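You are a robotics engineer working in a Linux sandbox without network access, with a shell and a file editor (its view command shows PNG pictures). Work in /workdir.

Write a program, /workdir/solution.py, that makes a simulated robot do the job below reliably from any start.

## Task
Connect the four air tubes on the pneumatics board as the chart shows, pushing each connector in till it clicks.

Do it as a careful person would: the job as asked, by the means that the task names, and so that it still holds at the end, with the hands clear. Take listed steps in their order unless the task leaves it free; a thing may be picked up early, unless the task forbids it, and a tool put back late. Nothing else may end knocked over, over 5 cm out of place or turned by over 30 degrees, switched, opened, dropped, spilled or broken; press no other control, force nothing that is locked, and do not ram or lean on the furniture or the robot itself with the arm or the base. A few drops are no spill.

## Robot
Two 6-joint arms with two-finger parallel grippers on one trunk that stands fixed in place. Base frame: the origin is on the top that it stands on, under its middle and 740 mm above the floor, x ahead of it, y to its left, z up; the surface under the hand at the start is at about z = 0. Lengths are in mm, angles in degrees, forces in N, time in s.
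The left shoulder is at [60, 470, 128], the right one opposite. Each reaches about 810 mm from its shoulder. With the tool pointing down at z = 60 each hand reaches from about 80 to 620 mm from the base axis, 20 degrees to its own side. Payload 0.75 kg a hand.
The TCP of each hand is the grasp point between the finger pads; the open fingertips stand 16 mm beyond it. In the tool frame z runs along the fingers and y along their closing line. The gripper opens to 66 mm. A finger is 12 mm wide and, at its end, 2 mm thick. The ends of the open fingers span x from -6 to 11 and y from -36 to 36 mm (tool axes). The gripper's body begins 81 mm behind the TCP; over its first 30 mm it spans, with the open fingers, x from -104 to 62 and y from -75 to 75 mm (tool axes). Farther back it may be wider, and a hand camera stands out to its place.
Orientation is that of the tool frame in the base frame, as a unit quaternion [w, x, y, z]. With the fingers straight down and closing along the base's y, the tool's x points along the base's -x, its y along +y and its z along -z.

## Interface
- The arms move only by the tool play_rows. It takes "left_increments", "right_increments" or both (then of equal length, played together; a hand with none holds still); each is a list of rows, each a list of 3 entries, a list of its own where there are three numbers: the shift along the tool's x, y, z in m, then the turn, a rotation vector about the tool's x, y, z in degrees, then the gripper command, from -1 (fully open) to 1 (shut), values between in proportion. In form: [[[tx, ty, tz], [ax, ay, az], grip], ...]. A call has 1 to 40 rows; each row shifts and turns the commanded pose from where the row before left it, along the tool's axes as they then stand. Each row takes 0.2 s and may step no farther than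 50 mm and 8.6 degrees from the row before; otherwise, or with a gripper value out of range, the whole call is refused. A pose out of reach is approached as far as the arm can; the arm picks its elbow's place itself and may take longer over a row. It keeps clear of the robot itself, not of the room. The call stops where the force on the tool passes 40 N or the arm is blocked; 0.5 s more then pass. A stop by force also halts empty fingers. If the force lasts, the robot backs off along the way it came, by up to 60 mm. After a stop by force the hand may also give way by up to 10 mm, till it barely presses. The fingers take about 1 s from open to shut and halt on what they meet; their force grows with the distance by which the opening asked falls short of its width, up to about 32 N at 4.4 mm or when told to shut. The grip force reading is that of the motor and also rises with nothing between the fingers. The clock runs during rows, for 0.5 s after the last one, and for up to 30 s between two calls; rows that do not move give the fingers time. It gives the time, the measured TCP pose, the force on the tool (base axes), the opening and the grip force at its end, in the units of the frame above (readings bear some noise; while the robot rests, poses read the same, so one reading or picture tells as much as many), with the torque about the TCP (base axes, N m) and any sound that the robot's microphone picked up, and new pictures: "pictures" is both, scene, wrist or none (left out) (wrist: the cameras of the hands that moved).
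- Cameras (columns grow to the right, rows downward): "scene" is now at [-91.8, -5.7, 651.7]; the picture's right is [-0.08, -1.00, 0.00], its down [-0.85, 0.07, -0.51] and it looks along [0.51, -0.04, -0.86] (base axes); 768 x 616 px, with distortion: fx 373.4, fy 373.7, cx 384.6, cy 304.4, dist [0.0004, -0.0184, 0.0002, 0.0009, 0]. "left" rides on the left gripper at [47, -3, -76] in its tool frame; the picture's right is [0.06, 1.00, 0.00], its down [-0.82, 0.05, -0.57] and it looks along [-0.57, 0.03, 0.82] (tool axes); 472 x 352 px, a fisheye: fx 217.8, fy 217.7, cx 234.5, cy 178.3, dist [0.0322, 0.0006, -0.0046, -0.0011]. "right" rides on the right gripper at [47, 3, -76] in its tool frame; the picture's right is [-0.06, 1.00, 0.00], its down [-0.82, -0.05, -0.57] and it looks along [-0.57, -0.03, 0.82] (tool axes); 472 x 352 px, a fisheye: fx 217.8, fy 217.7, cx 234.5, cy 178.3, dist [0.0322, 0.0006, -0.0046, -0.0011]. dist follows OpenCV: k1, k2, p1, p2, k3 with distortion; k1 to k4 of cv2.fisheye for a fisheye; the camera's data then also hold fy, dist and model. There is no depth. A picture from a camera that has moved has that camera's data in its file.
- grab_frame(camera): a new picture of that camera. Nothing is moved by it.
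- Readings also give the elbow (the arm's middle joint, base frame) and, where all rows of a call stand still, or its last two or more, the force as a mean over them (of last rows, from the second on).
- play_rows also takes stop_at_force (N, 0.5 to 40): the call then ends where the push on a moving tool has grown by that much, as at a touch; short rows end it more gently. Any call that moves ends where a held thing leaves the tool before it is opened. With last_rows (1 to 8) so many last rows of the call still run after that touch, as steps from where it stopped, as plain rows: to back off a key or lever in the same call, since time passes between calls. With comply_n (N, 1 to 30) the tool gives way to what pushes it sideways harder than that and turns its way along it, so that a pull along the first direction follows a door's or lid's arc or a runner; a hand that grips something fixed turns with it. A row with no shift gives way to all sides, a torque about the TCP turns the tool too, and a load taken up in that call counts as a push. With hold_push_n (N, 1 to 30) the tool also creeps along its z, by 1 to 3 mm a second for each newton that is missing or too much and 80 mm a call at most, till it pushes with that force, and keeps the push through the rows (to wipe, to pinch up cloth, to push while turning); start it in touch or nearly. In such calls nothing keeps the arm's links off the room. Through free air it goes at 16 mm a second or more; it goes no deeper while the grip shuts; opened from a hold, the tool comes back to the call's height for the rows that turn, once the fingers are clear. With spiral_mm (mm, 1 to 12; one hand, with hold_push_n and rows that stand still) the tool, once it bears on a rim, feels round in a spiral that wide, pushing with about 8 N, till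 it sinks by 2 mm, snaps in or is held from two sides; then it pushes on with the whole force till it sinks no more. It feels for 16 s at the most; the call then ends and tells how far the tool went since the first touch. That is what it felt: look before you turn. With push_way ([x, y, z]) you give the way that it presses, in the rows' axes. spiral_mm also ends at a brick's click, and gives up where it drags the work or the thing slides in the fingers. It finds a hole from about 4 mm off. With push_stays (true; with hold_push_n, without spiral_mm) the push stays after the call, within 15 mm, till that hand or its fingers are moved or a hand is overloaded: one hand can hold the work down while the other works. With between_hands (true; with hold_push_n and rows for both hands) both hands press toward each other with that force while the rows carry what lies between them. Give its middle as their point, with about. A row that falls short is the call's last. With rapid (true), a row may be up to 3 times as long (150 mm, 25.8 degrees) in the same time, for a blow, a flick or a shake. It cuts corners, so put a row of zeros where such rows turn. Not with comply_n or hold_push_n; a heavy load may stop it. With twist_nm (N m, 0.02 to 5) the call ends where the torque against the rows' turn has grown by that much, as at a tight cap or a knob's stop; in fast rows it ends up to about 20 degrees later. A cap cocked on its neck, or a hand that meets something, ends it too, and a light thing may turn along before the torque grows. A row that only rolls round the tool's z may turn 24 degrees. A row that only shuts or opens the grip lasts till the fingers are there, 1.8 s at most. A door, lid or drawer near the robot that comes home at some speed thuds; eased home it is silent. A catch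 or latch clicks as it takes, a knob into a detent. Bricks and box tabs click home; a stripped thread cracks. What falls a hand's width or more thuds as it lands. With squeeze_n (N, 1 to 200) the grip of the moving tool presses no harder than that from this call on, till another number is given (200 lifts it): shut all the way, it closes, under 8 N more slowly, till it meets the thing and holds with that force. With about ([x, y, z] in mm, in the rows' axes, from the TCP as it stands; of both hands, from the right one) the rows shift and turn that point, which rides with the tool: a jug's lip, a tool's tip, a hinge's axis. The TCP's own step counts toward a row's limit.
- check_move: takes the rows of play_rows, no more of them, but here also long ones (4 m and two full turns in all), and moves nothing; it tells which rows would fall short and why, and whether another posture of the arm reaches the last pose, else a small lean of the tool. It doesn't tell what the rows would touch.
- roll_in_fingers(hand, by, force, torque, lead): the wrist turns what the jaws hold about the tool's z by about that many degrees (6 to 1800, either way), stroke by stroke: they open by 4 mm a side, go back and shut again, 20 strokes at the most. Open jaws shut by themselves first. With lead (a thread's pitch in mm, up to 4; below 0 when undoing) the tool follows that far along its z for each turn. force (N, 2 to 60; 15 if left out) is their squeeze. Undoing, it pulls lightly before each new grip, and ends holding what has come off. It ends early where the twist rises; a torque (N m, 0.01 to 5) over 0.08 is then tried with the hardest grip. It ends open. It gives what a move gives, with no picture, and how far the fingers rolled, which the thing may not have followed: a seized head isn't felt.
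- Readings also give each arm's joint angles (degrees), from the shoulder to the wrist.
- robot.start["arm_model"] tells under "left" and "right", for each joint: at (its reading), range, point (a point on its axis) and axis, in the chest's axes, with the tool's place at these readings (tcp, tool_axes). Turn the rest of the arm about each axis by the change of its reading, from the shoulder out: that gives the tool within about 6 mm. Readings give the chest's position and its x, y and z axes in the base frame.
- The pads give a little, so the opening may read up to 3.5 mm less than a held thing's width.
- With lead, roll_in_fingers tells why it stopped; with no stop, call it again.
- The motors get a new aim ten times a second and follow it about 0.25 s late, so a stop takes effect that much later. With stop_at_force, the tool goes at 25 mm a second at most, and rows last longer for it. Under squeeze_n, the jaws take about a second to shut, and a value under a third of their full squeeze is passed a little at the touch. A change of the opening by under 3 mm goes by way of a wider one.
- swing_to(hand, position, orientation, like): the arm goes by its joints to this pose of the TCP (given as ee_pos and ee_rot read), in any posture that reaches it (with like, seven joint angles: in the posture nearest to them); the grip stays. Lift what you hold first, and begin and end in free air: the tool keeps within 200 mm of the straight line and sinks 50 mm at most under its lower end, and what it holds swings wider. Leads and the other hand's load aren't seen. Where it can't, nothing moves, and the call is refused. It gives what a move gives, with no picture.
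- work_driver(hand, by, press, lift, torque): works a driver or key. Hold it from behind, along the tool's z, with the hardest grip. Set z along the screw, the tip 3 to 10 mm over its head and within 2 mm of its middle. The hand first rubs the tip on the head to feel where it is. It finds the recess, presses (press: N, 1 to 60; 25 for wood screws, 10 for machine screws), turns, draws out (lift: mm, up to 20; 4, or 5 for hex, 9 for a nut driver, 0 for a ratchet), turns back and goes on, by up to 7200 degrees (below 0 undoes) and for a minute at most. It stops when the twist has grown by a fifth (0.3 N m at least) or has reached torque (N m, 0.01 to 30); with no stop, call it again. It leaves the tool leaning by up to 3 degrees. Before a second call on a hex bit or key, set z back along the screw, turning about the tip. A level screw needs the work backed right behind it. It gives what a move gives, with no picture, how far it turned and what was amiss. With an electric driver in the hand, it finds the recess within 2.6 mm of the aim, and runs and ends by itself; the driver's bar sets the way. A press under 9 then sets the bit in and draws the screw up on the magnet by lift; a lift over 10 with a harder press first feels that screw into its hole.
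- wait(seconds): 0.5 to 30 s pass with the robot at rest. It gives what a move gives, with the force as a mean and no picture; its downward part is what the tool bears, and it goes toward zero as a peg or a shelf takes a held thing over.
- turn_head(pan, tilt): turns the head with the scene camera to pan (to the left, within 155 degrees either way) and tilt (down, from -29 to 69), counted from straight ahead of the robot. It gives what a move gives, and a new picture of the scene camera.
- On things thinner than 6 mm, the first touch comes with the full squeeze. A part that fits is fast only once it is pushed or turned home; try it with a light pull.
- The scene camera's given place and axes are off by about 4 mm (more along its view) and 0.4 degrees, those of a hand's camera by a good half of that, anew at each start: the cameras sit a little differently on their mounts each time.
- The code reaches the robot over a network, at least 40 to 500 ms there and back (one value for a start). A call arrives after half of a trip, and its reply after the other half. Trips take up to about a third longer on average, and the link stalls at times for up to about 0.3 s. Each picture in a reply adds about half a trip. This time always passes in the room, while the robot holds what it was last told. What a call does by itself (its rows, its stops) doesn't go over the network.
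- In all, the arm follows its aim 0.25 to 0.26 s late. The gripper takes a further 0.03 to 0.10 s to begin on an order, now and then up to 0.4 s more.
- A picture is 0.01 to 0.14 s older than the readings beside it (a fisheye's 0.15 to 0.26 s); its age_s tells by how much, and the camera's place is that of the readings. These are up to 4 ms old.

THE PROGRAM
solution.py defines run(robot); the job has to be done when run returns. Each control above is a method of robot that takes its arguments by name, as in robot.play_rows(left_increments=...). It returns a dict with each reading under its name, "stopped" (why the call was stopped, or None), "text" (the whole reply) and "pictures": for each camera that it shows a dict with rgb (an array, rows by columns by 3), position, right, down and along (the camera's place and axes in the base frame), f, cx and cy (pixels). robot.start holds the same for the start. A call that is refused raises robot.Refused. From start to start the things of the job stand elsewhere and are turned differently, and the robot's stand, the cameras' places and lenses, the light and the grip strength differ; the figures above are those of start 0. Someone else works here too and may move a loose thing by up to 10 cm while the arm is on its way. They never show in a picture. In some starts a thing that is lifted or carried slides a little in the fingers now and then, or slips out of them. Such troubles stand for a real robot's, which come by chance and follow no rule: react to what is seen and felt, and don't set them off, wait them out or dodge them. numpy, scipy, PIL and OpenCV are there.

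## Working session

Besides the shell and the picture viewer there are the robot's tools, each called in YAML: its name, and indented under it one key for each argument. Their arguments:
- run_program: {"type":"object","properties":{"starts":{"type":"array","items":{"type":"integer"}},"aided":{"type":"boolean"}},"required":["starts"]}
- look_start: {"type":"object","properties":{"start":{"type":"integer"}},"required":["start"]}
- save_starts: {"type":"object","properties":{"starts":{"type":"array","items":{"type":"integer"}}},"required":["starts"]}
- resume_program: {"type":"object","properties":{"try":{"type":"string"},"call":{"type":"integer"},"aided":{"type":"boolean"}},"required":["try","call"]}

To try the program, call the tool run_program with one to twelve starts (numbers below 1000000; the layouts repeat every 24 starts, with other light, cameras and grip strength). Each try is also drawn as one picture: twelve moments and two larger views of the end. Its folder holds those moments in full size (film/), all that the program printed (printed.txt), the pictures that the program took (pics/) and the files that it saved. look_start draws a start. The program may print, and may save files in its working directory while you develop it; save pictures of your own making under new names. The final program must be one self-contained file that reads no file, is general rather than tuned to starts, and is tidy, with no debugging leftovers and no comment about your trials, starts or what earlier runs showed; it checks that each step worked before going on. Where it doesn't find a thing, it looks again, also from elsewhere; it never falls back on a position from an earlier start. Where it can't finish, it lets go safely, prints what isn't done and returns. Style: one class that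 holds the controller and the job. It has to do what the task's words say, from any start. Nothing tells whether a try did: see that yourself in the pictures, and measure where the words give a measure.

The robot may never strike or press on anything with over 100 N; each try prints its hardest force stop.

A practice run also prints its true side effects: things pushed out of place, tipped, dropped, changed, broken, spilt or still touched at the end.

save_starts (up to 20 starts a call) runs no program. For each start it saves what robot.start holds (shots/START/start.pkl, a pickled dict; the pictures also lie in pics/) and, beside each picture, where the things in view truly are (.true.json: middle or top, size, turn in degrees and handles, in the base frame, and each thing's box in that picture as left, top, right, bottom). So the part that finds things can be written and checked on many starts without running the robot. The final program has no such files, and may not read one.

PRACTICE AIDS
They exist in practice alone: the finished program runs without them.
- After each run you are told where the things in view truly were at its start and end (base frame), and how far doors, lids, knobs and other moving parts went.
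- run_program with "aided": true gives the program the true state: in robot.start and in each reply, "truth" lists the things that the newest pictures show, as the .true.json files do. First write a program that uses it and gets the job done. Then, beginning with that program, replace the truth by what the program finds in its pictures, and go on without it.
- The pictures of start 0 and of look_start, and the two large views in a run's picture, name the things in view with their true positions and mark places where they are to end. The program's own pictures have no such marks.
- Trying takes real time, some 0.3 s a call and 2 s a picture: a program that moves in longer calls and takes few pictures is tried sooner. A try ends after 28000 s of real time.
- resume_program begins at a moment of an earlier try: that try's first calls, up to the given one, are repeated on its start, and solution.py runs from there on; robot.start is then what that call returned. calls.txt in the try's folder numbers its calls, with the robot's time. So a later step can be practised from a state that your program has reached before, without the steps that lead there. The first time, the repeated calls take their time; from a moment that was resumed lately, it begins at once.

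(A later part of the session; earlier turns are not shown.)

View /workdir/v/m.png

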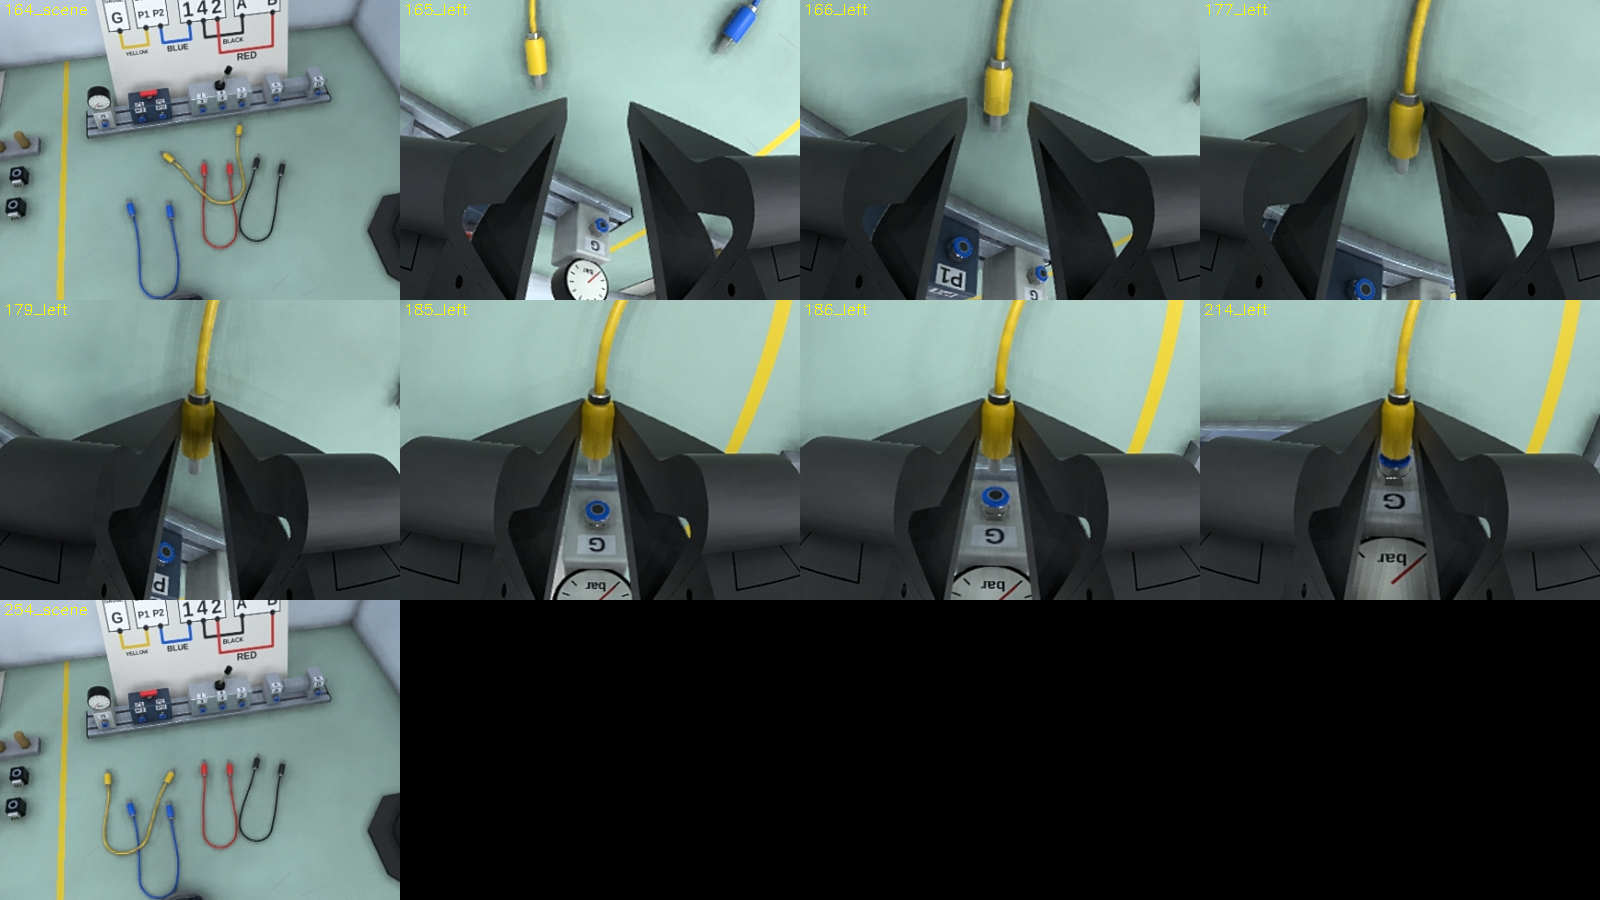

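View /workdir/runs/036_start1024/film.png

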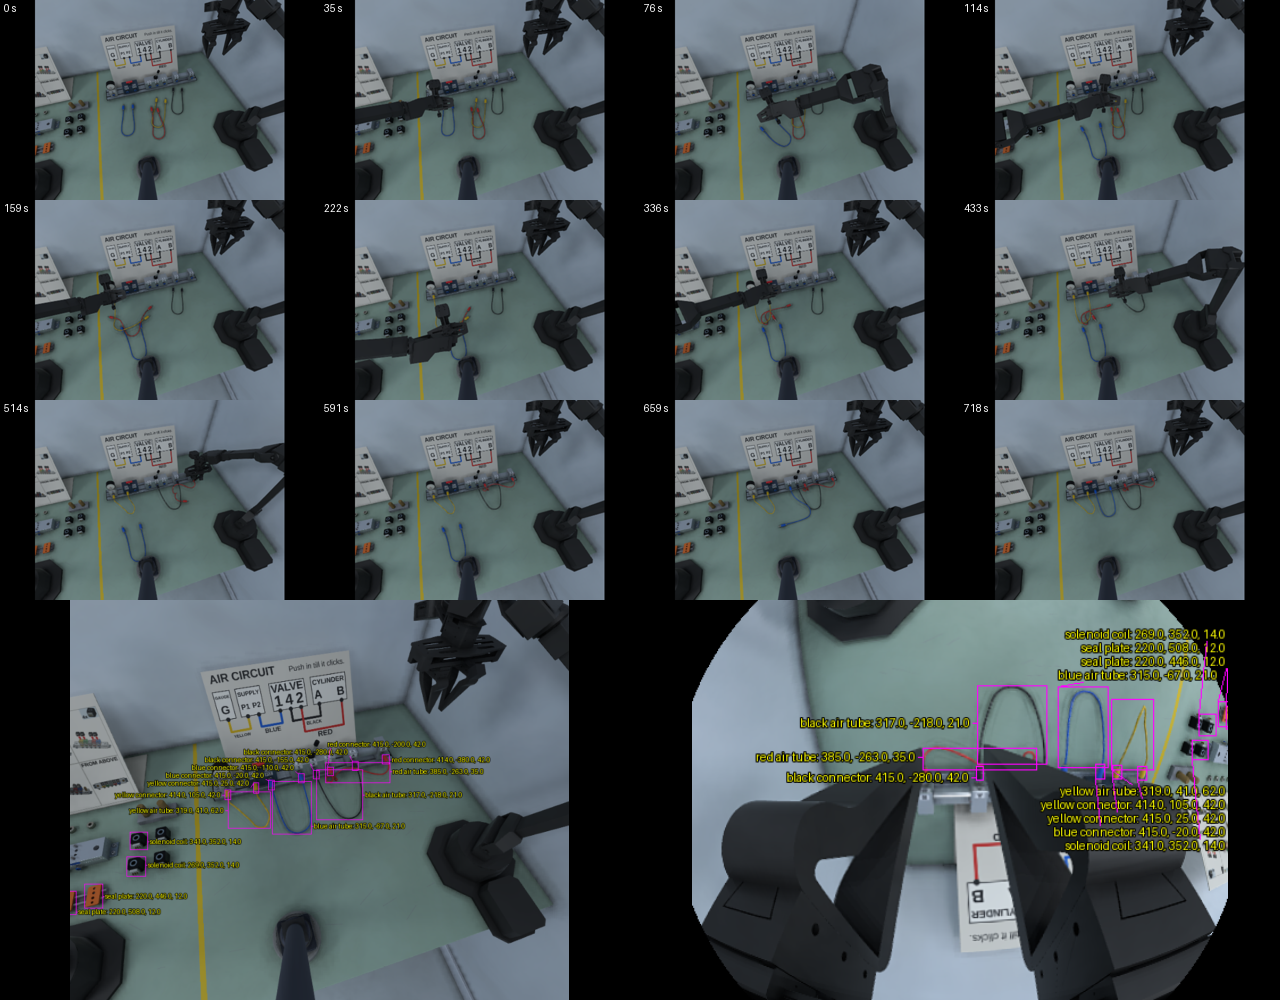

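```bash
cd /workdir && md5sum solution.py && wc -l solution.py src/*.py && cat mk.sh && cat src/a_head.py
```

```text
4527d7d61f6083351478c5fa69bb5261  solution.py
  1428 solution.py
   198 src/a_head.py
   507 src/b_core.py
   723 src/c_job.py
  2856 total
#!/bin/bash
cd /workdir; cat src/a_head.py src/b_core.py src/c_job.py "$@" > solution.py; python -c "import ast;ast.parse(open('solution.py').read())"; wc -l solution.py
"""Connects the four air tubes on the pneumatics board as the chart shows.

The scene camera finds the board, reads the chart and finds the loose connectors. Each hand
camera is calibrated against its own fingers and against the row of ports. Connectors that would
get under another tube are laid aside first. A tube is lifted clear of the others by its first
end, so that its second end comes down within easy reach. Each connector is lined up with its
port by sight, felt into the bore, pushed till it clicks and tried with a light pull.
Lengths are in mm, angles in degrees.
"""
from contextlib import suppress
from itertools import permutations, product

import cv2
import numpy as np
from scipy import ndimage
from scipy.optimize import least_squares
from scipy.spatial.transform import Rotation

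HANDS = ("left", "right")
COLOURS = ("yellow", "blue", "red", "black")
UP = np.array([0.0, 0.0, 1.0])
MOST_STEPS = 32

# The board, in its own frame: origin on the table under the mouth of port G, x into the ports.
PORTS = {"G": 0, "P1": -80, "P2": -125, "1": -215, "4": -260, "2": -305, "A": -385, "B": -485}
PORT_HEIGHT = 42.0
RING_RADIUS, BORE_RADIUS, RING_DEPTH = 6.8, 4.0, 2.5
SEAT_DEPTH = 13.5
CHART_FOOT, CHART_LEAN = 82.0, 29.0
TAPE, WALL = 88.0, -707.0            # y of the yellow line and of the wall
OBSTACLES = np.array([              # lowest and highest corner
    [[-2, -535, 0], [70, 48, 20]],        # rail
    [[8, -510, 0], [62, 25, 80]],         # blocks
    [[12, -28, 0], [55, 28, 125]],        # gauge
    [[18, -128, 0], [50, -78, 96]],       # supply handle
    [[18, -302, 0], [58, -242, 132]],     # valve lever
    [[-400, 140, 0], [120, 900, 60]],     # the neighbour's things
], float)

# A connector along its axis, from the middle of its coloured body: start, end, radius.
BODY, COLLAR, STEM, TUBE = (-11.5, 11.5, 6.5), (-15.0, -11.5, 4.6), (11.5, 23.0, 3.0), (-32.0, -15.0, 2.6)
BEHIND_COLLAR = 22.0                # where the tube is gripped, from the middle of the body
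DISC = np.array([[[x, y, 0.0] for x in range(-12, 13, 4) for y in range(-12, 13, 4) if np.hypot(x, y) < 13.0]])
LOOP_DEPTH = 172.0                  # how far a plugged tube hangs out from the ports
HOIST, OVERHANG = 385.0, 68.0       # a tube held by one end hangs free from this height, so far behind the TCP

# The arms.
SHOULDERS = {"left": np.array([60.0, 470.0, 128.0]), "right": np.array([60.0, -470.0, 128.0])}
MIRROR = {"left": -1.0, "right": 1.0}
UPPER_ARM, FOREARM, HAND_LENGTH = np.array([60.0, 0.0, 300.0]), 300.0, 199.75
UPPER_ARM_SECTION = np.array([39.0, 45.0])      # half its thickness and half its width
FLANGE = np.array([[0.0, 0.0, 1.0], [0.0, 1.0, 0.0], [-1.0, 0.0, 0.0]])
SLACK = np.array([0.3, 0.4, 0.45, 0.15, 0.15, 0.1])         # friction: degrees to either side
SOFTNESS = np.array([0.75, 0.18, 0.25, 0.8, 0.35, 1.0])     # degrees per N m
FULL_OPENING, PICK_OPENING = 66.0, 25.0
PUSH_FORCE, HOME_FORCE, PULL_FORCE = 23.5, 31.0, 6.0      # on the connector's body, behind its collar, to try it
TRUNK = np.array([-40.0, 0.0])
REACH, LONGEST_LEAD = 600.0, 80.0    # from shoulder to wrist; from the TCP to its commanded place
TILTS = (30.0, 22.0, 38.0, 14.0, 6.0, -5.0, -15.0, -25.0)
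ROLLS = (0.0, 10.0, 20.0, 30.0, -10.0, -20.0, -30.0)
HAND_BODY = np.array([[x, y, -81.0] for x in np.linspace(-104, 62, 7) for y in np.linspace(-75, 75, 7)])
FINGERTIPS = np.array([[x, y, 16.0] for x in (-6.0, 10.0) for y in (-15.0, 15.0)])
# A finger as the hand camera sees it (tool frame, y from its pad): two corners of its end first.
FINGER = np.array([[10.0, 0.6, 16.2], [-1.0, 0.5, 13.4], [-24.5, 7.0, -55.3], [-24.5, 7.0, -79.3],
                   [20.0, 70.0, -69.3], [21.5, 70.0, -36.8], [20.0, 10.0, -36.8]])
# Where the tip is aimed, from the middle of the ring, at one attempt after the other.
SEARCH = np.array([[0, 0, 0], [0, 0, 0], [0, 0, 0], [0, 0, 2], [0, 0, -2], [0, 2, 0], [0, -2, 0], [0, 0, 0]], float)
# Where a hand stands to calibrate its arm on the ports: x, y, z in the board's frame, yaw, tilt.
LOOKOUTS = {"left": [(-110, -70, 190, -25, 35), (-70, -110, 130, -25, 40), (-75, -10, 130, 0, 25)],
            "right": [(-110, -300, 190, 0, 32), (-70, -400, 130, 15, 28), (-70, -200, 125, -15, 40),
                      (-70, -90, 135, 20, 25)]}


class Setback(Exception):
    """A step went wrong; the job lets go, looks again and goes on."""


def turn(axis, degrees):
    """Rotation matrix about the x, y or z axis."""
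    c, s = np.cos(np.radians(degrees)), np.sin(np.radians(degrees))
    return np.array({"x": [[1, 0, 0], [0, c, -s], [0, s, c]],
                     "y": [[c, 0, s], [0, 1, 0], [-s, 0, c]],
                     "z": [[c, -s, 0], [s, c, 0], [0, 0, 1]]}[axis], float)


def spin(vector):
    """Rotation matrix of a rotation vector in degrees."""
    return Rotation.from_rotvec(vector, degrees=True).as_matrix()


def wrap(degrees):
    return (degrees + 180.0) % 360.0 - 180.0


def attitude(yaw, tilt, roll=0.0):
    """Tool axes with the fingers leaning forward by tilt, rolled about the heading yaw."""
    return turn("z", yaw) @ turn("x", roll) @ turn("y", -tilt) @ np.diag([-1.0, 1.0, -1.0])


def stations(poses, spacing, angle):
    """The poses after the first, with more on the straight way between those that lie far apart."""
    for (start, start_axes), (goal, goal_axes) in zip(poses, poses[1:]):
        rotation = Rotation.from_matrix(start_axes.T @ goal_axes).as_rotvec(degrees=True)
        count = int(max(np.linalg.norm(goal - start) / spacing, np.linalg.norm(rotation) / angle)) + 1
        for share in np.arange(1, count + 1) / count:
            yield start + share * (goal - start), start_axes @ spin(share * rotation)


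def forward(hand, joints):
    """Place and axes of the TCP at these six joint angles."""
    sign = MIRROR[hand]
    axes = turn("z", sign * joints[0]) @ turn("y", joints[1])
    place = SHOULDERS[hand] + axes @ UPPER_ARM
    axes = axes @ turn("y", joints[2] - 90.0)
    place = place + FOREARM * axes[:, 0]
    axes = axes @ turn("x", sign * joints[3]) @ turn("y", joints[4]) @ turn("x", sign * joints[5])
    return place + HAND_LENGTH * axes[:, 0], axes @ FLANGE


def elbow_at(hand, joints):
    """The top of the upper arm."""
    return SHOULDERS[hand] + turn("z", MIRROR[hand] * joints[0]) @ turn("y", joints[1]) @ (UPPER_ARM[2] * UP)


def inverse(hand, place, axes):
    """Joint angles for a TCP pose, with the wrist bent downward; None if out of reach."""
    sign, upper = MIRROR[hand], np.linalg.norm(UPPER_ARM)
    wrist = place - HAND_LENGTH * axes[:, 2] - SHOULDERS[hand]
    span = np.linalg.norm(wrist)
    if not 20.0 < span < upper + FOREARM - 1.0:
        return None
    crank = np.degrees(np.arctan2(UPPER_ARM[0], UPPER_ARM[2]))
    waist = np.degrees(np.arctan2(wrist[1], wrist[0]))
    shoulder = np.degrees(np.arccos(wrist[2] / span)
                          - np.arccos((upper ** 2 + span ** 2 - FOREARM ** 2) / (2 * upper * span))) - crank
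    elbow = np.degrees(np.arccos((span ** 2 - upper ** 2 - FOREARM ** 2) / (2 * upper * FOREARM))) + crank
    rest = (turn("z", waist) @ turn("y", shoulder + elbow - 90.0)).T @ axes @ FLANGE.T
    roll, pitch, twist = np.degrees([np.arctan2(rest[1, 0], -rest[2, 0]), np.arccos(np.clip(rest[0, 0], -1, 1)),
                                     np.arctan2(rest[0, 1], rest[0, 2])])
    return np.array([sign * waist, shoulder, elbow, sign * roll, pitch, sign * twist])


def derivative(function, at, step=1e-3):
    """Numerical Jacobian."""
    here = function(at)
    return np.stack([(function(at + step * unit) - here) / step for unit in np.eye(len(at))], axis=-1)


def project(view, points):
    """Pixels at which a view shows these points."""
    x, y, z = ((np.reshape(points, (-1, 3)) - view["origin"]) @ view["axes"]).T
    k = view["dist"]
    if view["model"] == "fisheye":
        radius = np.hypot(x, y) + 1e-9
        angle = np.arctan2(radius, z)
        scale = angle * np.polyval([k[3], k[2], k[1], k[0], 1.0], angle ** 2) / radius
        a, b = x * scale, y * scale
    else:
        x, y = x / z, y / z
        r2 = x * x + y * y
        scale = np.polyval([k[4], k[1], k[0], 1.0], r2)
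        a = x * scale + 2 * k[2] * x * y + k[3] * (r2 + 2 * x * x)
        b = y * scale + 2 * k[3] * x * y + k[2] * (r2 + 2 * y * y)
    return np.stack([a * view["f"] + view["cx"], b * view["fy"] + view["cy"]], axis=1)


def sample(view, image, points):
    """What an image of this view holds at a two-dimensional array of points."""
    pixels = project(view, points).reshape(*points.shape[:2], 2).astype(np.float32)
    return cv2.remap(image, pixels[..., 0], pixels[..., 1], cv2.INTER_LINEAR)


def lattice(origin, first, first_steps, second, second_steps):
    """A two-dimensional array of points on a plane."""
    return (origin + np.multiply.outer(first_steps, first)[:, None]
            + np.multiply.outer(second_steps, second)[None])


def cylinder(view, centre, axis, part):
    """Pixels of both end circles of a cylinder (start, end, radius) along an axis."""
    side = np.cross(axis, centre - view["origin"] + 1e-6)
    side /= np.linalg.norm(side)
    angles = np.linspace(0.0, 2 * np.pi, 20, endpoint=False)
    rim = part[2] * (np.outer(np.cos(angles), side) + np.outer(np.sin(angles), np.cross(side, axis)))
    return project(view, np.concatenate([centre + part[0] * axis + rim, centre + part[1] * axis + rim]))


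def depth_inside(pixels, outline):
    """How far pixels lie inside the convex hull of an outline; negative outside."""
    corners = outline[cv2.convexHull(outline.astype(np.float32), returnPoints=False).ravel()]
    edges = np.roll(corners, -1, axis=0) - corners
    normals = np.stack([-edges[:, 1], edges[:, 0]], axis=1) / (np.linalg.norm(edges, axis=1)[:, None] + 1e-9)
    return (pixels @ normals.T - (corners * normals).sum(axis=1)).min(axis=1)


def ramp(value, low, high):
    """0 at low, 1 at high."""
    return np.clip((value - low) / (high - low), 0.0, 1.0)
```

```bash
cd /workdir && cat src/b_core.py
```

```text
class TubeJob:
    """The controller of both arms and the job that it does."""

    def __init__(self, robot):
        self.robot = robot
        self.reply = robot.start
        self.home = {hand: self.read_pose(hand) for hand in HANDS}
        self.aim = dict(self.home)
        self.opening = {hand: FULL_OPENING for hand in HANDS}
        self.lag = {hand: np.zeros(6) for hand in HANDS}
        self.heading = {hand: np.zeros(6) for hand in HANDS}
        self.mount = {hand: self.given_mount(hand) for hand in HANDS}
        # What is not known exactly: x, y and yaw of the board, then for each arm the errors of
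        # its six joint readings and the shift of its hand along the tool axes.
        self.state = np.zeros(21)
        self.spread = np.diag(np.array([6, 6, 0.6] + 2 * [1, 1, 1, 2.5, 2.5, 3.5, 7, 3, 4]) ** 2)
        self.sighted = np.zeros(3)      # x, y and yaw of the board as the scene camera shows it
        self.calibrated = set()
        self.wiring = {}                # the colour that belongs in each port
        self.plugged = set()
        self.seats = {}                 # how deep each plugged connector was first seen to sit
        self.held = None
        self.clicked = False
        self.order = []                 # of the tubes that are left
        self.troubles = []              # steps that went wrong
        self.shifted = []               # a colour for each time that a connector was laid aside
        self.pushed = []                # a port for each time that its connector was taken up again
        self.silent = []                # a port for each full push that brought no click

    def note(self, text):
        print(f"[{self.reply['t']:6.1f} s] {text}")

    # ------------------------------------------------------------------ where the hands are

    def read_pose(self, hand):
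        w, x, y, z = self.reply[hand + "_ee_rot"]
        return np.array(self.reply[hand + "_ee_pos"], float), Rotation.from_quat([x, y, z, w]).as_matrix()

    def read_joints(self, hand):
        """The joint readings, refined so that they agree with the finer reading of the TCP."""
        joints = np.delete(np.array(self.reply[hand + "_joint angles"], float), 2)
        slope = derivative(lambda q: forward(hand, q)[0], joints)
        return joints + np.linalg.pinv(slope) @ (self.read_pose(hand)[0] - forward(hand, joints)[0])

    @staticmethod
    def arm_errors(hand, state):
        first = 3 + 9 * HANDS.index(hand)
        return state[first:first + 6], state[first + 6:first + 9]

    def true_pose(self, hand, joints, state):
        offsets, shift = self.arm_errors(hand, state)
        place, axes = forward(hand, joints + offsets)
        return place + axes @ shift, axes

    def pose(self, hand):
        """Where the TCP is believed to be."""
        return self.true_pose(hand, self.read_joints(hand), self.state)

    def joints_for(self, hand, place, axes):
        """The joint readings at which the TCP truly has this pose, or None."""
        offsets, shift = self.arm_errors(hand, self.state)
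        joints = inverse(hand, place - axes @ shift, axes)
        return None if joints is None else joints - offsets

    def on_board(self, point, state=None):
        """From the board's frame to the base frame."""
        x, y, yaw = (self.state if state is None else state)[:3]
        return np.array([x, y, 0.0]) + np.asarray(point, float) @ turn("z", yaw).T

    def from_board(self, point, state=None):
        """From the base frame to the board's frame."""
        x, y, yaw = (self.state if state is None else state)[:3]
        return (point - np.array([x, y, 0.0])) @ turn("z", yaw)

    def mouth(self, port):
        return self.on_board([0.0, PORTS[port], PORT_HEIGHT])

    def inward(self):
        """The direction in which the connectors go in."""
        return turn("z", self.state[2])[:, 0]

    def learn(self, miss, doubt):
        """Improves the state from something felt: miss(state) is zero but for this doubt."""
        slope = derivative(miss, self.state)
        gain = self.spread @ slope.T @ np.linalg.inv(slope @ self.spread @ slope.T + doubt ** 2 * np.eye(len(slope)))
        self.state = self.state - gain @ miss(self.state)
        self.spread = self.spread - gain @ slope @ self.spread

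    # ------------------------------------------------------------------ moving

    def wall_gap(self, hand, joints):
        """The room between the top of the upper arm and the wall."""
        bulk = UPPER_ARM_SECTION @ abs(turn("z", MIRROR[hand] * joints[0] - self.state[2])[1, :2])
        return self.from_board(elbow_at(hand, joints))[1] - bulk - WALL

    def rows_to(self, hand, joints, step):
        """Rows that take the commanded pose straight to that of these joint angles."""
        (place, axes), (goal, goal_axes) = self.aim[hand], forward(hand, joints)
        rotation = Rotation.from_matrix(axes.T @ goal_axes).as_rotvec(degrees=True)
        count = int(max(np.linalg.norm(goal - place) / step, np.linalg.norm(rotation) / 7.0)) + 1
        self.aim[hand] = goal, goal_axes
        return [[((axes @ spin(rotation * k / count)).T @ (goal - place) / count / 1000.0).tolist(),
                 (rotation / count).tolist(), self.grip(hand)] for k in range(count)]

    def grip(self, hand):
        return float(1.0 - 2.0 * self.opening[hand] / FULL_OPENING)

    def still(self, hand, count):
        return [[[0.0, 0.0, 0.0], [0.0, 0.0, 0.0], self.grip(hand)]] * count

    def play(self, hand, rows, pictures="none", **options):
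        for first in range(0, len(rows), 40):
            wanted = pictures if first + 40 >= len(rows) else "none"
            options.update({hand + "_increments": rows[first:first + 40], "pictures": wanted})
            self.reply = self.robot.play_rows(**options)
            self.clicked |= any(sound in str(self.reply.get("heard")) for sound in ("snap", "click"))
            if self.reply["stopped"] or any("out of reach" in key for key in self.reply):
                self.aim[hand] = self.read_pose(hand)
                self.heading[hand] = np.zeros(6)
                raise Setback(f"the {hand} arm stopped: {self.reply['stopped'] or 'out of reach'}")

    @staticmethod
    def nearest(joints, near):
        """The same pose with the wrist bent the way that is nearest to the given angles."""
        flipped = joints * [1, 1, 1, 1, -1, 1] + [0, 0, 0, 180, 0, 180]
        return near + min(wrap(joints - near), wrap(flipped - near), key=np.linalg.norm)

    def goal_joints(self, hand, place, axes, near):
        """The joint readings for a true pose; it gives way where it is too far or the arm would lean on the wall."""
        wrist = place - HAND_LENGTH * axes[:, 2] - SHOULDERS[hand]
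        joints = self.joints_for(hand, place - wrist * max(0.0, 1.0 - (REACH - 2.0) / np.linalg.norm(wrist)), axes)
        if joints is None:
            raise Setback(f"the {hand} arm cannot reach {np.round(place)}")
        while joints[1] < 0.0 and self.wall_gap(hand, joints) < 18.0:
            joints = joints + [0.0, 0.25, -0.25, 0.0, 0.0, 0.0]
        offsets = self.arm_errors(hand, self.state)[0]
        return self.nearest(joints + offsets, near + offsets) - offsets

    def move(self, hand, *poses, step=30.0, pictures="none", free=True, **options):
        """Goes through true poses, allowing for joint friction. Free moves also learn the sag."""
        rows, goal = [], self.read_joints(hand)
        for place, axes in stations([self.pose(hand), *poses], 60.0, 20.0):
            start, goal = goal, self.goal_joints(hand, place, axes, goal)
            self.heading[hand] = np.where(abs(goal - start) > 0.25, np.sign(goal - start), self.heading[hand])
            rows += self.rows_to(hand, goal + self.lag[hand] + self.heading[hand] * SLACK, step)
        self.play(hand, rows + self.still(hand, 2 if len(rows) > 2 or pictures != "none" else 0), pictures, **options)
        if free:
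            self.lag[hand] += 0.8 * np.clip(goal - self.read_joints(hand), -1.5, 1.5)

    def creep(self, hand, pose_at, progress, stride, arrived):
        """Follows the line pose_at(progress) in small steps till arrived(the progress after each step).

        Gives by how much the commanded joint angles led the true ones while the hand still moved.
        """
        joints = self.read_joints(hand)
        command = self.nearest(inverse(hand, *self.aim[hand]), joints)
        track, leads = [progress()], [command - joints]
        while len(track) < 30 and not arrived(track):
            command = command + 0.8 * (self.goal_joints(hand, *pose_at(track[-1] + stride), joints) - joints)
            self.play(hand, self.rows_to(hand, command, 10.0))
            joints = self.read_joints(hand)
            track.append(progress())
            leads.append(command - joints)
        return np.mean(leads[-7:-3] or leads, axis=0)

    def set_opening(self, hand, opening):
        self.opening[hand] = opening
        self.play(hand, self.still(hand, 2))

    def width(self, hand):
        return self.reply[hand + "_grip_width"]

    # ------------------------------------------------------------------ pictures

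    def given_mount(self, hand):
        """Place and axes of a hand camera in the tool frame."""
        view = self.view_of(self.robot.start["pictures"][hand])
        place, axes = self.read_pose(hand)
        return axes.T @ (view["origin"] - place), axes.T @ view["axes"]

    @staticmethod
    def view_of(picture):
        left, _, right = np.linalg.svd(np.array([picture["right"], picture["down"], picture["along"]], float).T)
        return dict(picture, origin=np.array(picture["position"], float), axes=left @ right)

    def from_hand(self, hand, view, pose):
        """The view as it stands when the TCP has this pose."""
        return dict(view, origin=pose[0] + pose[1] @ self.mount[hand][0], axes=pose[1] @ self.mount[hand][1])

    def finger_outlines(self, hand, view):
        view = self.from_hand(hand, view, (np.zeros(3), np.eye(3)))
        return [project(view, (FINGER + [0.0, self.width(hand) / 2, 0.0]) * [1, side, 1]) for side in (-1, 1)]

    def picture(self, camera):
        if camera not in (self.reply.get("pictures") or {}):
            self.reply = dict(self.reply, pictures=self.robot.grab_frame(camera=camera)["pictures"])
        return self.reply["pictures"][camera]

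    def look(self, camera):
        """A view with its colours balanced on the table, a map for each colour and one of what is usable."""
        view = self.view_of(self.picture(camera))
        rgb = view["rgb"].astype(np.float32)
        usable = np.ones(rgb.shape[:2], np.float32)
        if camera in HANDS:
            view = self.from_hand(camera, view, self.pose(camera))
            rows, columns = np.indices(usable.shape)
            usable[np.hypot(columns - view["cx"], rows - view["cy"]) > 1.04 * view["f"]] = 0.0
            for outline in self.finger_outlines(camera, view):
                cv2.fillPoly(usable, [np.round(outline).astype(np.int32)], 0.0)
        else:       # placed so that it shows the board where the hands have found it
            view.update(origin=self.on_board(self.from_board(view["origin"], self.sighted)),
                        axes=turn("z", self.state[2] - self.sighted[2]) @ view["axes"])
        edge = self.state[0] - 15.0 if self.state[0] else 350.0
        table = lattice(np.zeros(3), [1, 0, 0], np.arange(150.0, edge, 6.0), [0, 1, 0], np.arange(-450.0, 120.0, 6.0))
        shades = sample(view, rgb, table)[sample(view, usable, table) > 0.99]
        shades = shades if len(shades) > 20 else rgb[:60, 150:320].reshape(-1, 3)
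        rgb *= (np.array([100.0, 125.0, 115.0]) / np.maximum(np.median(shades, axis=0), 1.0)).astype(np.float32)
        red, green, blue = cv2.split(rgb)
        total = red + green + blue + 60.0
        view.update(rgb=rgb, usable=usable,
                    blue=ramp((2 * blue - red - green) / total, 0.25, 0.55),
                    red=ramp((2 * red - green - blue) / total, 0.1, 0.5),
                    yellow=ramp((red + green - 2 * blue) / total, 0.1, 0.45))
        view["yellow"] *= ramp(green / (red + 1.0), 0.5, 0.7)
        view["red"] *= 1.0 - ramp(green / (red + 1.0), 0.55, 0.75)
        level = np.maximum(2 * green - (red + blue) / 2, rgb.max(axis=2) - 10.0)     # shadows stay green
        size = 45 if camera in HANDS else 17
        ground = cv2.morphologyEx(level, cv2.MORPH_CLOSE, cv2.getStructuringElement(cv2.MORPH_ELLIPSE, (size, size)))
        view["black"] = ramp((np.minimum(ground, 135.0) - level) / np.clip(ground - 35.0, 30.0, 100.0), 0.4, 0.75)
        view["black"] *= 1.0 - cv2.dilate(np.maximum(view["blue"], view["red"]), np.ones((3, 3)))
        if camera in HANDS:
            red, green, blue = cv2.split(cv2.GaussianBlur(rgb, (0, 0), 0.8))
            view["black"] *= ramp((green - (red + blue) / 2) / (green + 10.0), 0.125, 0.085)
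        else:
            view["black"] *= ramp(ground, 70.0, 95.0)
        return view

    # ------------------------------------------------------------------ the board and the chart

    def find_board(self, view):
        """Matches the row of blue port rings; true if it was found."""
        xs, ys = np.arange(280.0, 580.0), np.arange(-640.0, 230.0)
        blue = sample(view, view["blue"], lattice(PORT_HEIGHT * UP, [1, 0, 0], xs, [0, 1, 0], ys))
        spots = np.clip(cv2.GaussianBlur(blue, (0, 0), 4) - cv2.GaussianBlur(blue, (0, 0), 9), 0.0, 0.2)
        best = (0.0,)
        for yaw in np.arange(-12.0, 12.1, 0.5):
            shifts = np.outer(list(PORTS.values()), turn("z", yaw)[:2, 1])
            score = sum(cv2.warpAffine(spots, np.float32([[1, 0, -dy], [0, 1, -dx]]), spots.shape[::-1])
                        for dx, dy in shifts)
            score = cv2.GaussianBlur(score, (0, 0), 2)
            row, column = np.unravel_index(score.argmax(), score.shape)
            best = max(best, (score[row, column], xs[row], ys[column], yaw))
        if best[0] > 0.95:
            self.state[:3] = self.sighted[:] = best[1:]
        return best[0] > 0.95

    def read_chart(self, view):
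        """Reads the colours of the eight lines that hang from the chart's ports; true if it could."""
        up = turn("z", self.state[2]) @ turn("y", CHART_LEAN)[:, 2]
        points = lattice(self.on_board([CHART_FOOT, 0, 0]), up, np.arange(60.0, 280.0),
                         turn("z", self.state[2])[:, 1], np.arange(120.0, -600.0, -1.0))
        light = sample(view, view["rgb"], points).min(axis=2)
        paper = cv2.morphologyEx(light, cv2.MORPH_CLOSE, np.ones((1, 19)))
        lines = cv2.erode(1.0 - light / (paper + 1.0), np.ones((11, 1))) * (paper > 80.0) > 0.35
        maps = np.stack([sample(view, view[colour], points) for colour in COLOURS[:3]] + [0.0 * light + 0.25])
        readings = []
        for row, ink in enumerate(lines):
            runs = [run for run, in ndimage.find_objects(ndimage.label(ink)[0])]
            names = [COLOURS[maps[:, row, run].mean(axis=1).argmax()] for run in runs]
            readings += [tuple(names[k:k + 8]) for k in range(len(runs) - 7)
                         if sorted(names[k:k + 8]) == sorted(2 * COLOURS) and runs[k + 7].start - runs[k].start < 400]
        best = max(set(readings), key=readings.count, default=None)
        if readings.count(best) >= 5:
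            self.wiring = dict(zip(PORTS, best))
        return bool(self.wiring)

    # ------------------------------------------------------------------ calibrating an arm

    def learn_mount(self, hand, views):
        """Shifts a hand camera so that the fingertips lie where its pictures show them."""
        light = np.max([view["rgb"].max(axis=2) for view in views], axis=0)
        fingers = ramp(light, 110.0, 65.0).astype(np.float32)
        seen = []
        for outline in self.finger_outlines(hand, views[0]):
            corner = np.round(outline[0]).astype(int) - [25, 12]
            shape = np.zeros((60, 50), np.uint8)
            cv2.fillPoly(shape, [np.round((outline - corner) * 16).astype(np.int32)], 255, cv2.LINE_AA, 4)
            window = fingers[corner[1] - 16:corner[1] + 76, corner[0] - 16:corner[0] + 66]
            misfit = cv2.matchTemplate(window, shape.astype(np.float32) / 255.0, cv2.TM_SQDIFF)
            weights = np.exp(np.maximum((misfit.min() - misfit) / 8.0, -30.0))
            seen.append(outline[0] + np.array(ndimage.center_of_mass(weights))[::-1] - 16.0)
        place, axes = self.mount[hand]

        def residual(shift):
            self.mount[hand] = place + shift, axes
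            tips = [outline[0] for outline in self.finger_outlines(hand, views[0])]
            return np.concatenate([np.ravel(tips) - np.ravel(seen), shift / 2.0])

        residual(least_squares(residual, np.zeros(3)).x)

    @staticmethod
    def ring_spots(view):
        """Middle and radius of each compact blue spot that is wholly in view."""
        clear = cv2.erode(view["usable"], np.ones((7, 7)), borderValue=0.0)
        spots = []
        for contour in cv2.findContours(np.uint8(view["blue"] > 0.5), cv2.RETR_EXTERNAL, cv2.CHAIN_APPROX_NONE)[0]:
            moments = cv2.moments(cv2.convexHull(contour))
            radius = cv2.minEnclosingCircle(contour)[1] + 0.5
            if moments["m00"] > max(12.0, 0.9 * radius ** 2) and clear[contour[:, 0, 1], contour[:, 0, 0]].all():
                spots.append([moments["m10"] / moments["m00"], moments["m01"] / moments["m00"], radius])
        return np.reshape(spots, (-1, 3))

    def sight_rail(self, hand, view, joints):
        """Improves the state from the free port rings in a hand camera's view (a Kalman update)."""
        rings = np.array([[RING_DEPTH / 2, y, PORT_HEIGHT] for port, y in PORTS.items() if port not in self.plugged])
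        spots = self.ring_spots(view)
        if len(rings) < 2 or len(spots) < 2:
            return 0

        def predict(state):         # the last six entries: how this one pose strays from the model
            place, axes = self.true_pose(hand, joints, state)
            pose = place + state[21:24], spin(state[24:]) @ axes
            return project(self.from_hand(hand, view, pose), self.on_board(rings, state))

        prior = np.concatenate([self.state, np.zeros(6)])
        spread = np.diag(np.array([0.0] * 21 + [1.3] * 3 + [0.3] * 3) ** 2)
        spread[:21, :21] = self.spread
        sizes = view["f"] * RING_RADIUS / np.linalg.norm(self.on_board(rings) - view["origin"], axis=1)
        pairs = [(ring, spot) for ring, size in enumerate(sizes) for spot in range(len(spots))
                 if 0.7 * size < spots[spot, 2] < 1.35 * size + 1.0]
        expected, slope = predict(prior), derivative(predict, prior)

        def update(matches, about, expected, slope):
            rows = np.concatenate([slope[ring] for ring, _ in matches])
            misses = np.concatenate([spots[spot, :2] - expected[ring] for ring, spot in matches])
            gain = spread @ rows.T @ np.linalg.inv(rows @ spread @ rows.T + np.eye(len(rows)))
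            return prior + gain @ (misses + rows @ (about - prior)), spread - gain @ rows @ spread

        def support(pair, state, spread):
            ring, spot = pair
            miss = spots[spot, :2] - expected[ring] - slope[ring] @ (state - prior)
            scatter = slope[ring] @ spread @ slope[ring].T + 4.0 * np.eye(2)
            return 9.0 - 0.5 * (miss @ np.linalg.solve(scatter, miss) + np.log(np.linalg.det(scatter)))

        best = (0.0, [])
        for pair in pairs:
            matches, total, gained = [], 0.0, support(pair, prior, spread)
            while gained > (0.0 if matches else -4.0):
                matches, total = matches + [pair], total + gained
                state, narrowed = update(matches, prior, expected, slope)
                gained, pair = max([(support(other, state, narrowed), other) for other in pairs
                                    if all(other[0] != ring and other[1] != spot for ring, spot in matches)],
                                   default=(0.0, None))
            best = max(best, (total, matches))
        matches = best[1]
        if len(matches) < (2 if hand in self.calibrated else 3):
            return 0
        state = prior
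        for _ in range(3):
            state, narrowed = update(matches, state, predict(state), derivative(predict, state))
        self.state, self.spread = state[:21], narrowed[:21, :21]
        return len(matches)

    # ------------------------------------------------------------------ seeing connectors

    @staticmethod
    def pixels_round(view, outline, margin):
        """Usable pixels near an outline."""
        low = np.maximum(outline.min(axis=0) - margin, 0).astype(int)
        high = np.minimum(outline.max(axis=0) + margin + 1, view["usable"].shape[::-1]).astype(int)
        rows, columns = np.nonzero(view["usable"][low[1]:max(high[1], 0), low[0]:max(high[0], 0)])
        pixels = np.stack([columns, rows], axis=1) + low
        return pixels[depth_inside(pixels, outline) > -margin]

    @staticmethod
    def body_shape(view, pixels, centre, axis, blur):
        """How much of each pixel shows a connector's coloured body."""
        shape = ramp(depth_inside(pixels, cylinder(view, centre, axis, BODY)), -blur, blur)
        if axis @ (centre - view["origin"]) > 0:
            shape *= ramp(depth_inside(pixels, cylinder(view, centre, axis, COLLAR)), blur, -blur)
        return shape

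    def evidence(self, view, colour, centre, axis, blur, mate):
        """The pixels round a connector, how much of its colour they show and how much each counts.

        With mate 1 or -1, the other end of the tube lies close along its left or right side.
        """
        scale = view["f"] / np.linalg.norm(centre - view["origin"])
        outline = cylinder(view, centre, axis, BODY)
        blur = max(blur * scale, 1.2)
        pixels = self.pixels_round(view, outline, blur + 3.0 * scale)
        pixels = pixels[::1 + len(pixels) // 1500]
        seen = view[colour][pixels[:, 1], pixels[:, 0]]
        weight = 1.0 - self.foreign(view, colour)[pixels[:, 1], pixels[:, 0]] * (1.0 - seen)
        outside = ramp(depth_inside(pixels, outline), 1.0, -1.0)
        others = [cylinder(view, centre, axis, part) for part in ((TUBE, STEM) if colour == "black" else (TUBE,))]
        if mate:
            others.append(cylinder(view, centre + 14.0 * mate * np.cross(UP, axis), axis, (-30.0, 30.0, 8.0)))
        for other in others:
            weight *= 1.0 - outside * ramp(depth_inside(pixels, other), -2.0, 0.0)
        return view, pixels, seen, weight, blur

    @staticmethod
    def foreign(view, colour):
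        return np.max([view[other] for other in COLOURS if other != colour], axis=0)

    def fit_body(self, views, colour, placed, stiffness, mate=0):
        """Fits a connector whose centre and axis are placed(change); stiffness keeps the change small.

        Gives the change, and for the last view a score up to 1 and the share of the body that is covered.
        """
        change = np.zeros(len(stiffness))
        for coarse in (2.5, 0.0):
            proofs = [self.evidence(view, colour, *placed(change), coarse, mate) for view in views]

            def residual(change):
                return np.concatenate([weight * (self.body_shape(view, pixels, *placed(change), blur) - seen)
                                       for view, pixels, seen, weight, blur in proofs] + [stiffness * change])

            change = change + least_squares(lambda more: residual(change + more), 0.0 * change,
                                            lambda more: derivative(residual, change + more, 0.02),
                                            max_nfev=14, ftol=1e-3).x
        view, pixels, seen, weight, blur = proofs[-1]
        shape = self.body_shape(view, pixels, *placed(change), blur)
        inside, outside = weight * (shape > 0.8), weight * (shape < 0.05)
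        if inside.sum() < 0.35 * (shape > 0.8).sum() + 3.0 or not outside.any():
            return change, 0.0, 1.0
        score = np.average(seen, weights=inside) - np.average(seen, weights=outside)
        return change, score, 1.0 - inside.sum() / (shape > 0.8).sum()

    def fit_loose(self, views, connector):
        """Fits a loose connector anew. Its height and pitch are only changed where two views tell them."""
        def changed(change):
            x, y, yaw, z, pitch = np.pad(change, (0, 5 - len(change)))
            return dict(connector, centre=connector["centre"] + [x, y, z],
                        yaw=wrap(connector["yaw"] + 4.0 * yaw), pitch=connector["pitch"] + 4.0 * pitch)

        def placed(change):
            moved = changed(change)
            return moved["centre"], (turn("z", moved["yaw"]) @ turn("y", -moved["pitch"]))[:, 0]

        stiffness = np.array([0.01, 0.01, 0.01] + ([0.5, 3.0] if len(views) > 1 else []))
        change, score, covered = self.fit_body(views, connector["colour"], placed, stiffness, connector["mate"])
        return dict(changed(change), score=score, covered=covered)

    def tube_behind(self, view, colour, centre, yaw):
        """How plainly a tube leaves this connector on the side opposite to yaw."""
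        axes = turn("z", yaw)
        points = lattice(centre - 1.0 * UP, -axes[:, 0], np.arange(19.0, 42.0, 2.0), axes[:, 1], np.arange(-4.0, 4.1))
        on_table = self.from_board(points)[..., 0] < -8.0
        return float((sample(view, view[colour] * view["usable"], points) * on_table).max(axis=1).mean())

    def work_area(self, points, colour):
        """Whether points lie on the open table in front of the rail, off the tape and the robot's feet."""
        board = self.from_board(points)
        inside = (board[..., 0] < -7.0) & (board[..., 1] < (TAPE - 12.0 if colour == "yellow" else TAPE + 40.0))
        inside &= board[..., 1] > WALL + 60.0
        for foot, radius in [(np.zeros(3), 100.0)] + [(shoulder, 125.0) for shoulder in SHOULDERS.values()]:
            inside &= np.linalg.norm((points - foot)[..., :2], axis=-1) > radius
        return inside

    def find_connectors(self, view, colour, near=None):
        """The loose connectors of a colour in a view, the plainest first; all over the table or near a point."""
        if near is None:
            xs, ys = np.arange(70.0, self.state[0] + 20.0, 2.0), np.arange(-620.0, 260.0, 2.0)
        else:
            xs, ys = np.arange(-60.0, 61.0, 2.0) + near[0], np.arange(-60.0, 61.0, 2.0) + near[1]
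        points = lattice(BODY[2] * UP, [1, 0, 0], xs, [0, 1, 0], ys)
        paint = sample(view, view[colour] * view["usable"], points)
        blobs = cv2.GaussianBlur(paint, (0, 0), 2.0)
        peaks = (blobs == ndimage.maximum_filter(blobs, 9)) & (blobs > 0.45)
        peaks &= cv2.blur(paint, (25, 25)) < 0.45
        found = []
        for point in points[peaks & self.work_area(points, colour)]:
            if any(np.linalg.norm(point - other["centre"]) < 11.0 for other in found):
                continue
            fits = [self.connector_at(view, colour, point)]
            if fits[0]["score"] < 0.75 and sample(view, view[colour], point + DISC).mean() > 0.4:
                fits += [self.connector_at(view, colour, point, mate) for mate in (1, -1)]
            for fit in sorted(fits, key=lambda fit: -fit["score"]):
                if fit["score"] > 0.5 and all(np.linalg.norm(fit["centre"] - one["centre"]) > 10.0 for one in found):
                    found.append(fit)
        return sorted(found, key=lambda connector: -connector["score"])

    def connector_at(self, view, colour, point, mate=0):
        """The connector that fits a spot of colour best; with mate, as one of two that lie side by side."""
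        starts = product(point + DISC[0] if mate else [point], np.arange(0.0, 360.0, 15.0))
        centre, yaw = max(starts, key=lambda start: self.lies_along(view, colour, *start, mate))
        fit = self.fit_loose([view], dict(colour=colour, centre=centre, yaw=yaw, pitch=0.0, mate=mate))
        if fit["score"] < 0.3 or not self.work_area(fit["centre"], colour):
            return dict(fit, score=0.0)
        tubes = [self.tube_behind(view, colour, fit["centre"], fit["yaw"] + flip) for flip in (0, 180)]
        if tubes[1] > tubes[0]:
            fit = self.fit_loose([view], dict(fit, yaw=fit["yaw"] + 180.0, mate=-mate))
        doubt = 0.3 * min(tubes) + max(0.0, 0.3 - max(tubes)) + 0.15 * abs(mate) + 0.3 * fit["covered"]
        return dict(fit, score=fit["score"] - doubt)

    @staticmethod
    def lies_along(view, colour, point, yaw, mate):
        """A rough score for a connector at this point with this heading."""
        axes = turn("z", yaw)
        paint = sample(view, view[colour], lattice(point, axes[:, 0], np.arange(-30.0, 11.0, 4.0),
                                                   axes[:, 1], np.array([-10.0, -4.0, 0.0, 4.0, 10.0])))
        beside = [side for side in (0, 4) if side != 2 + 2 * mate]
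        return paint[5:, 1:4].mean() - paint[5:, beside].mean() + 0.3 * paint[:3, 2].mean()
```

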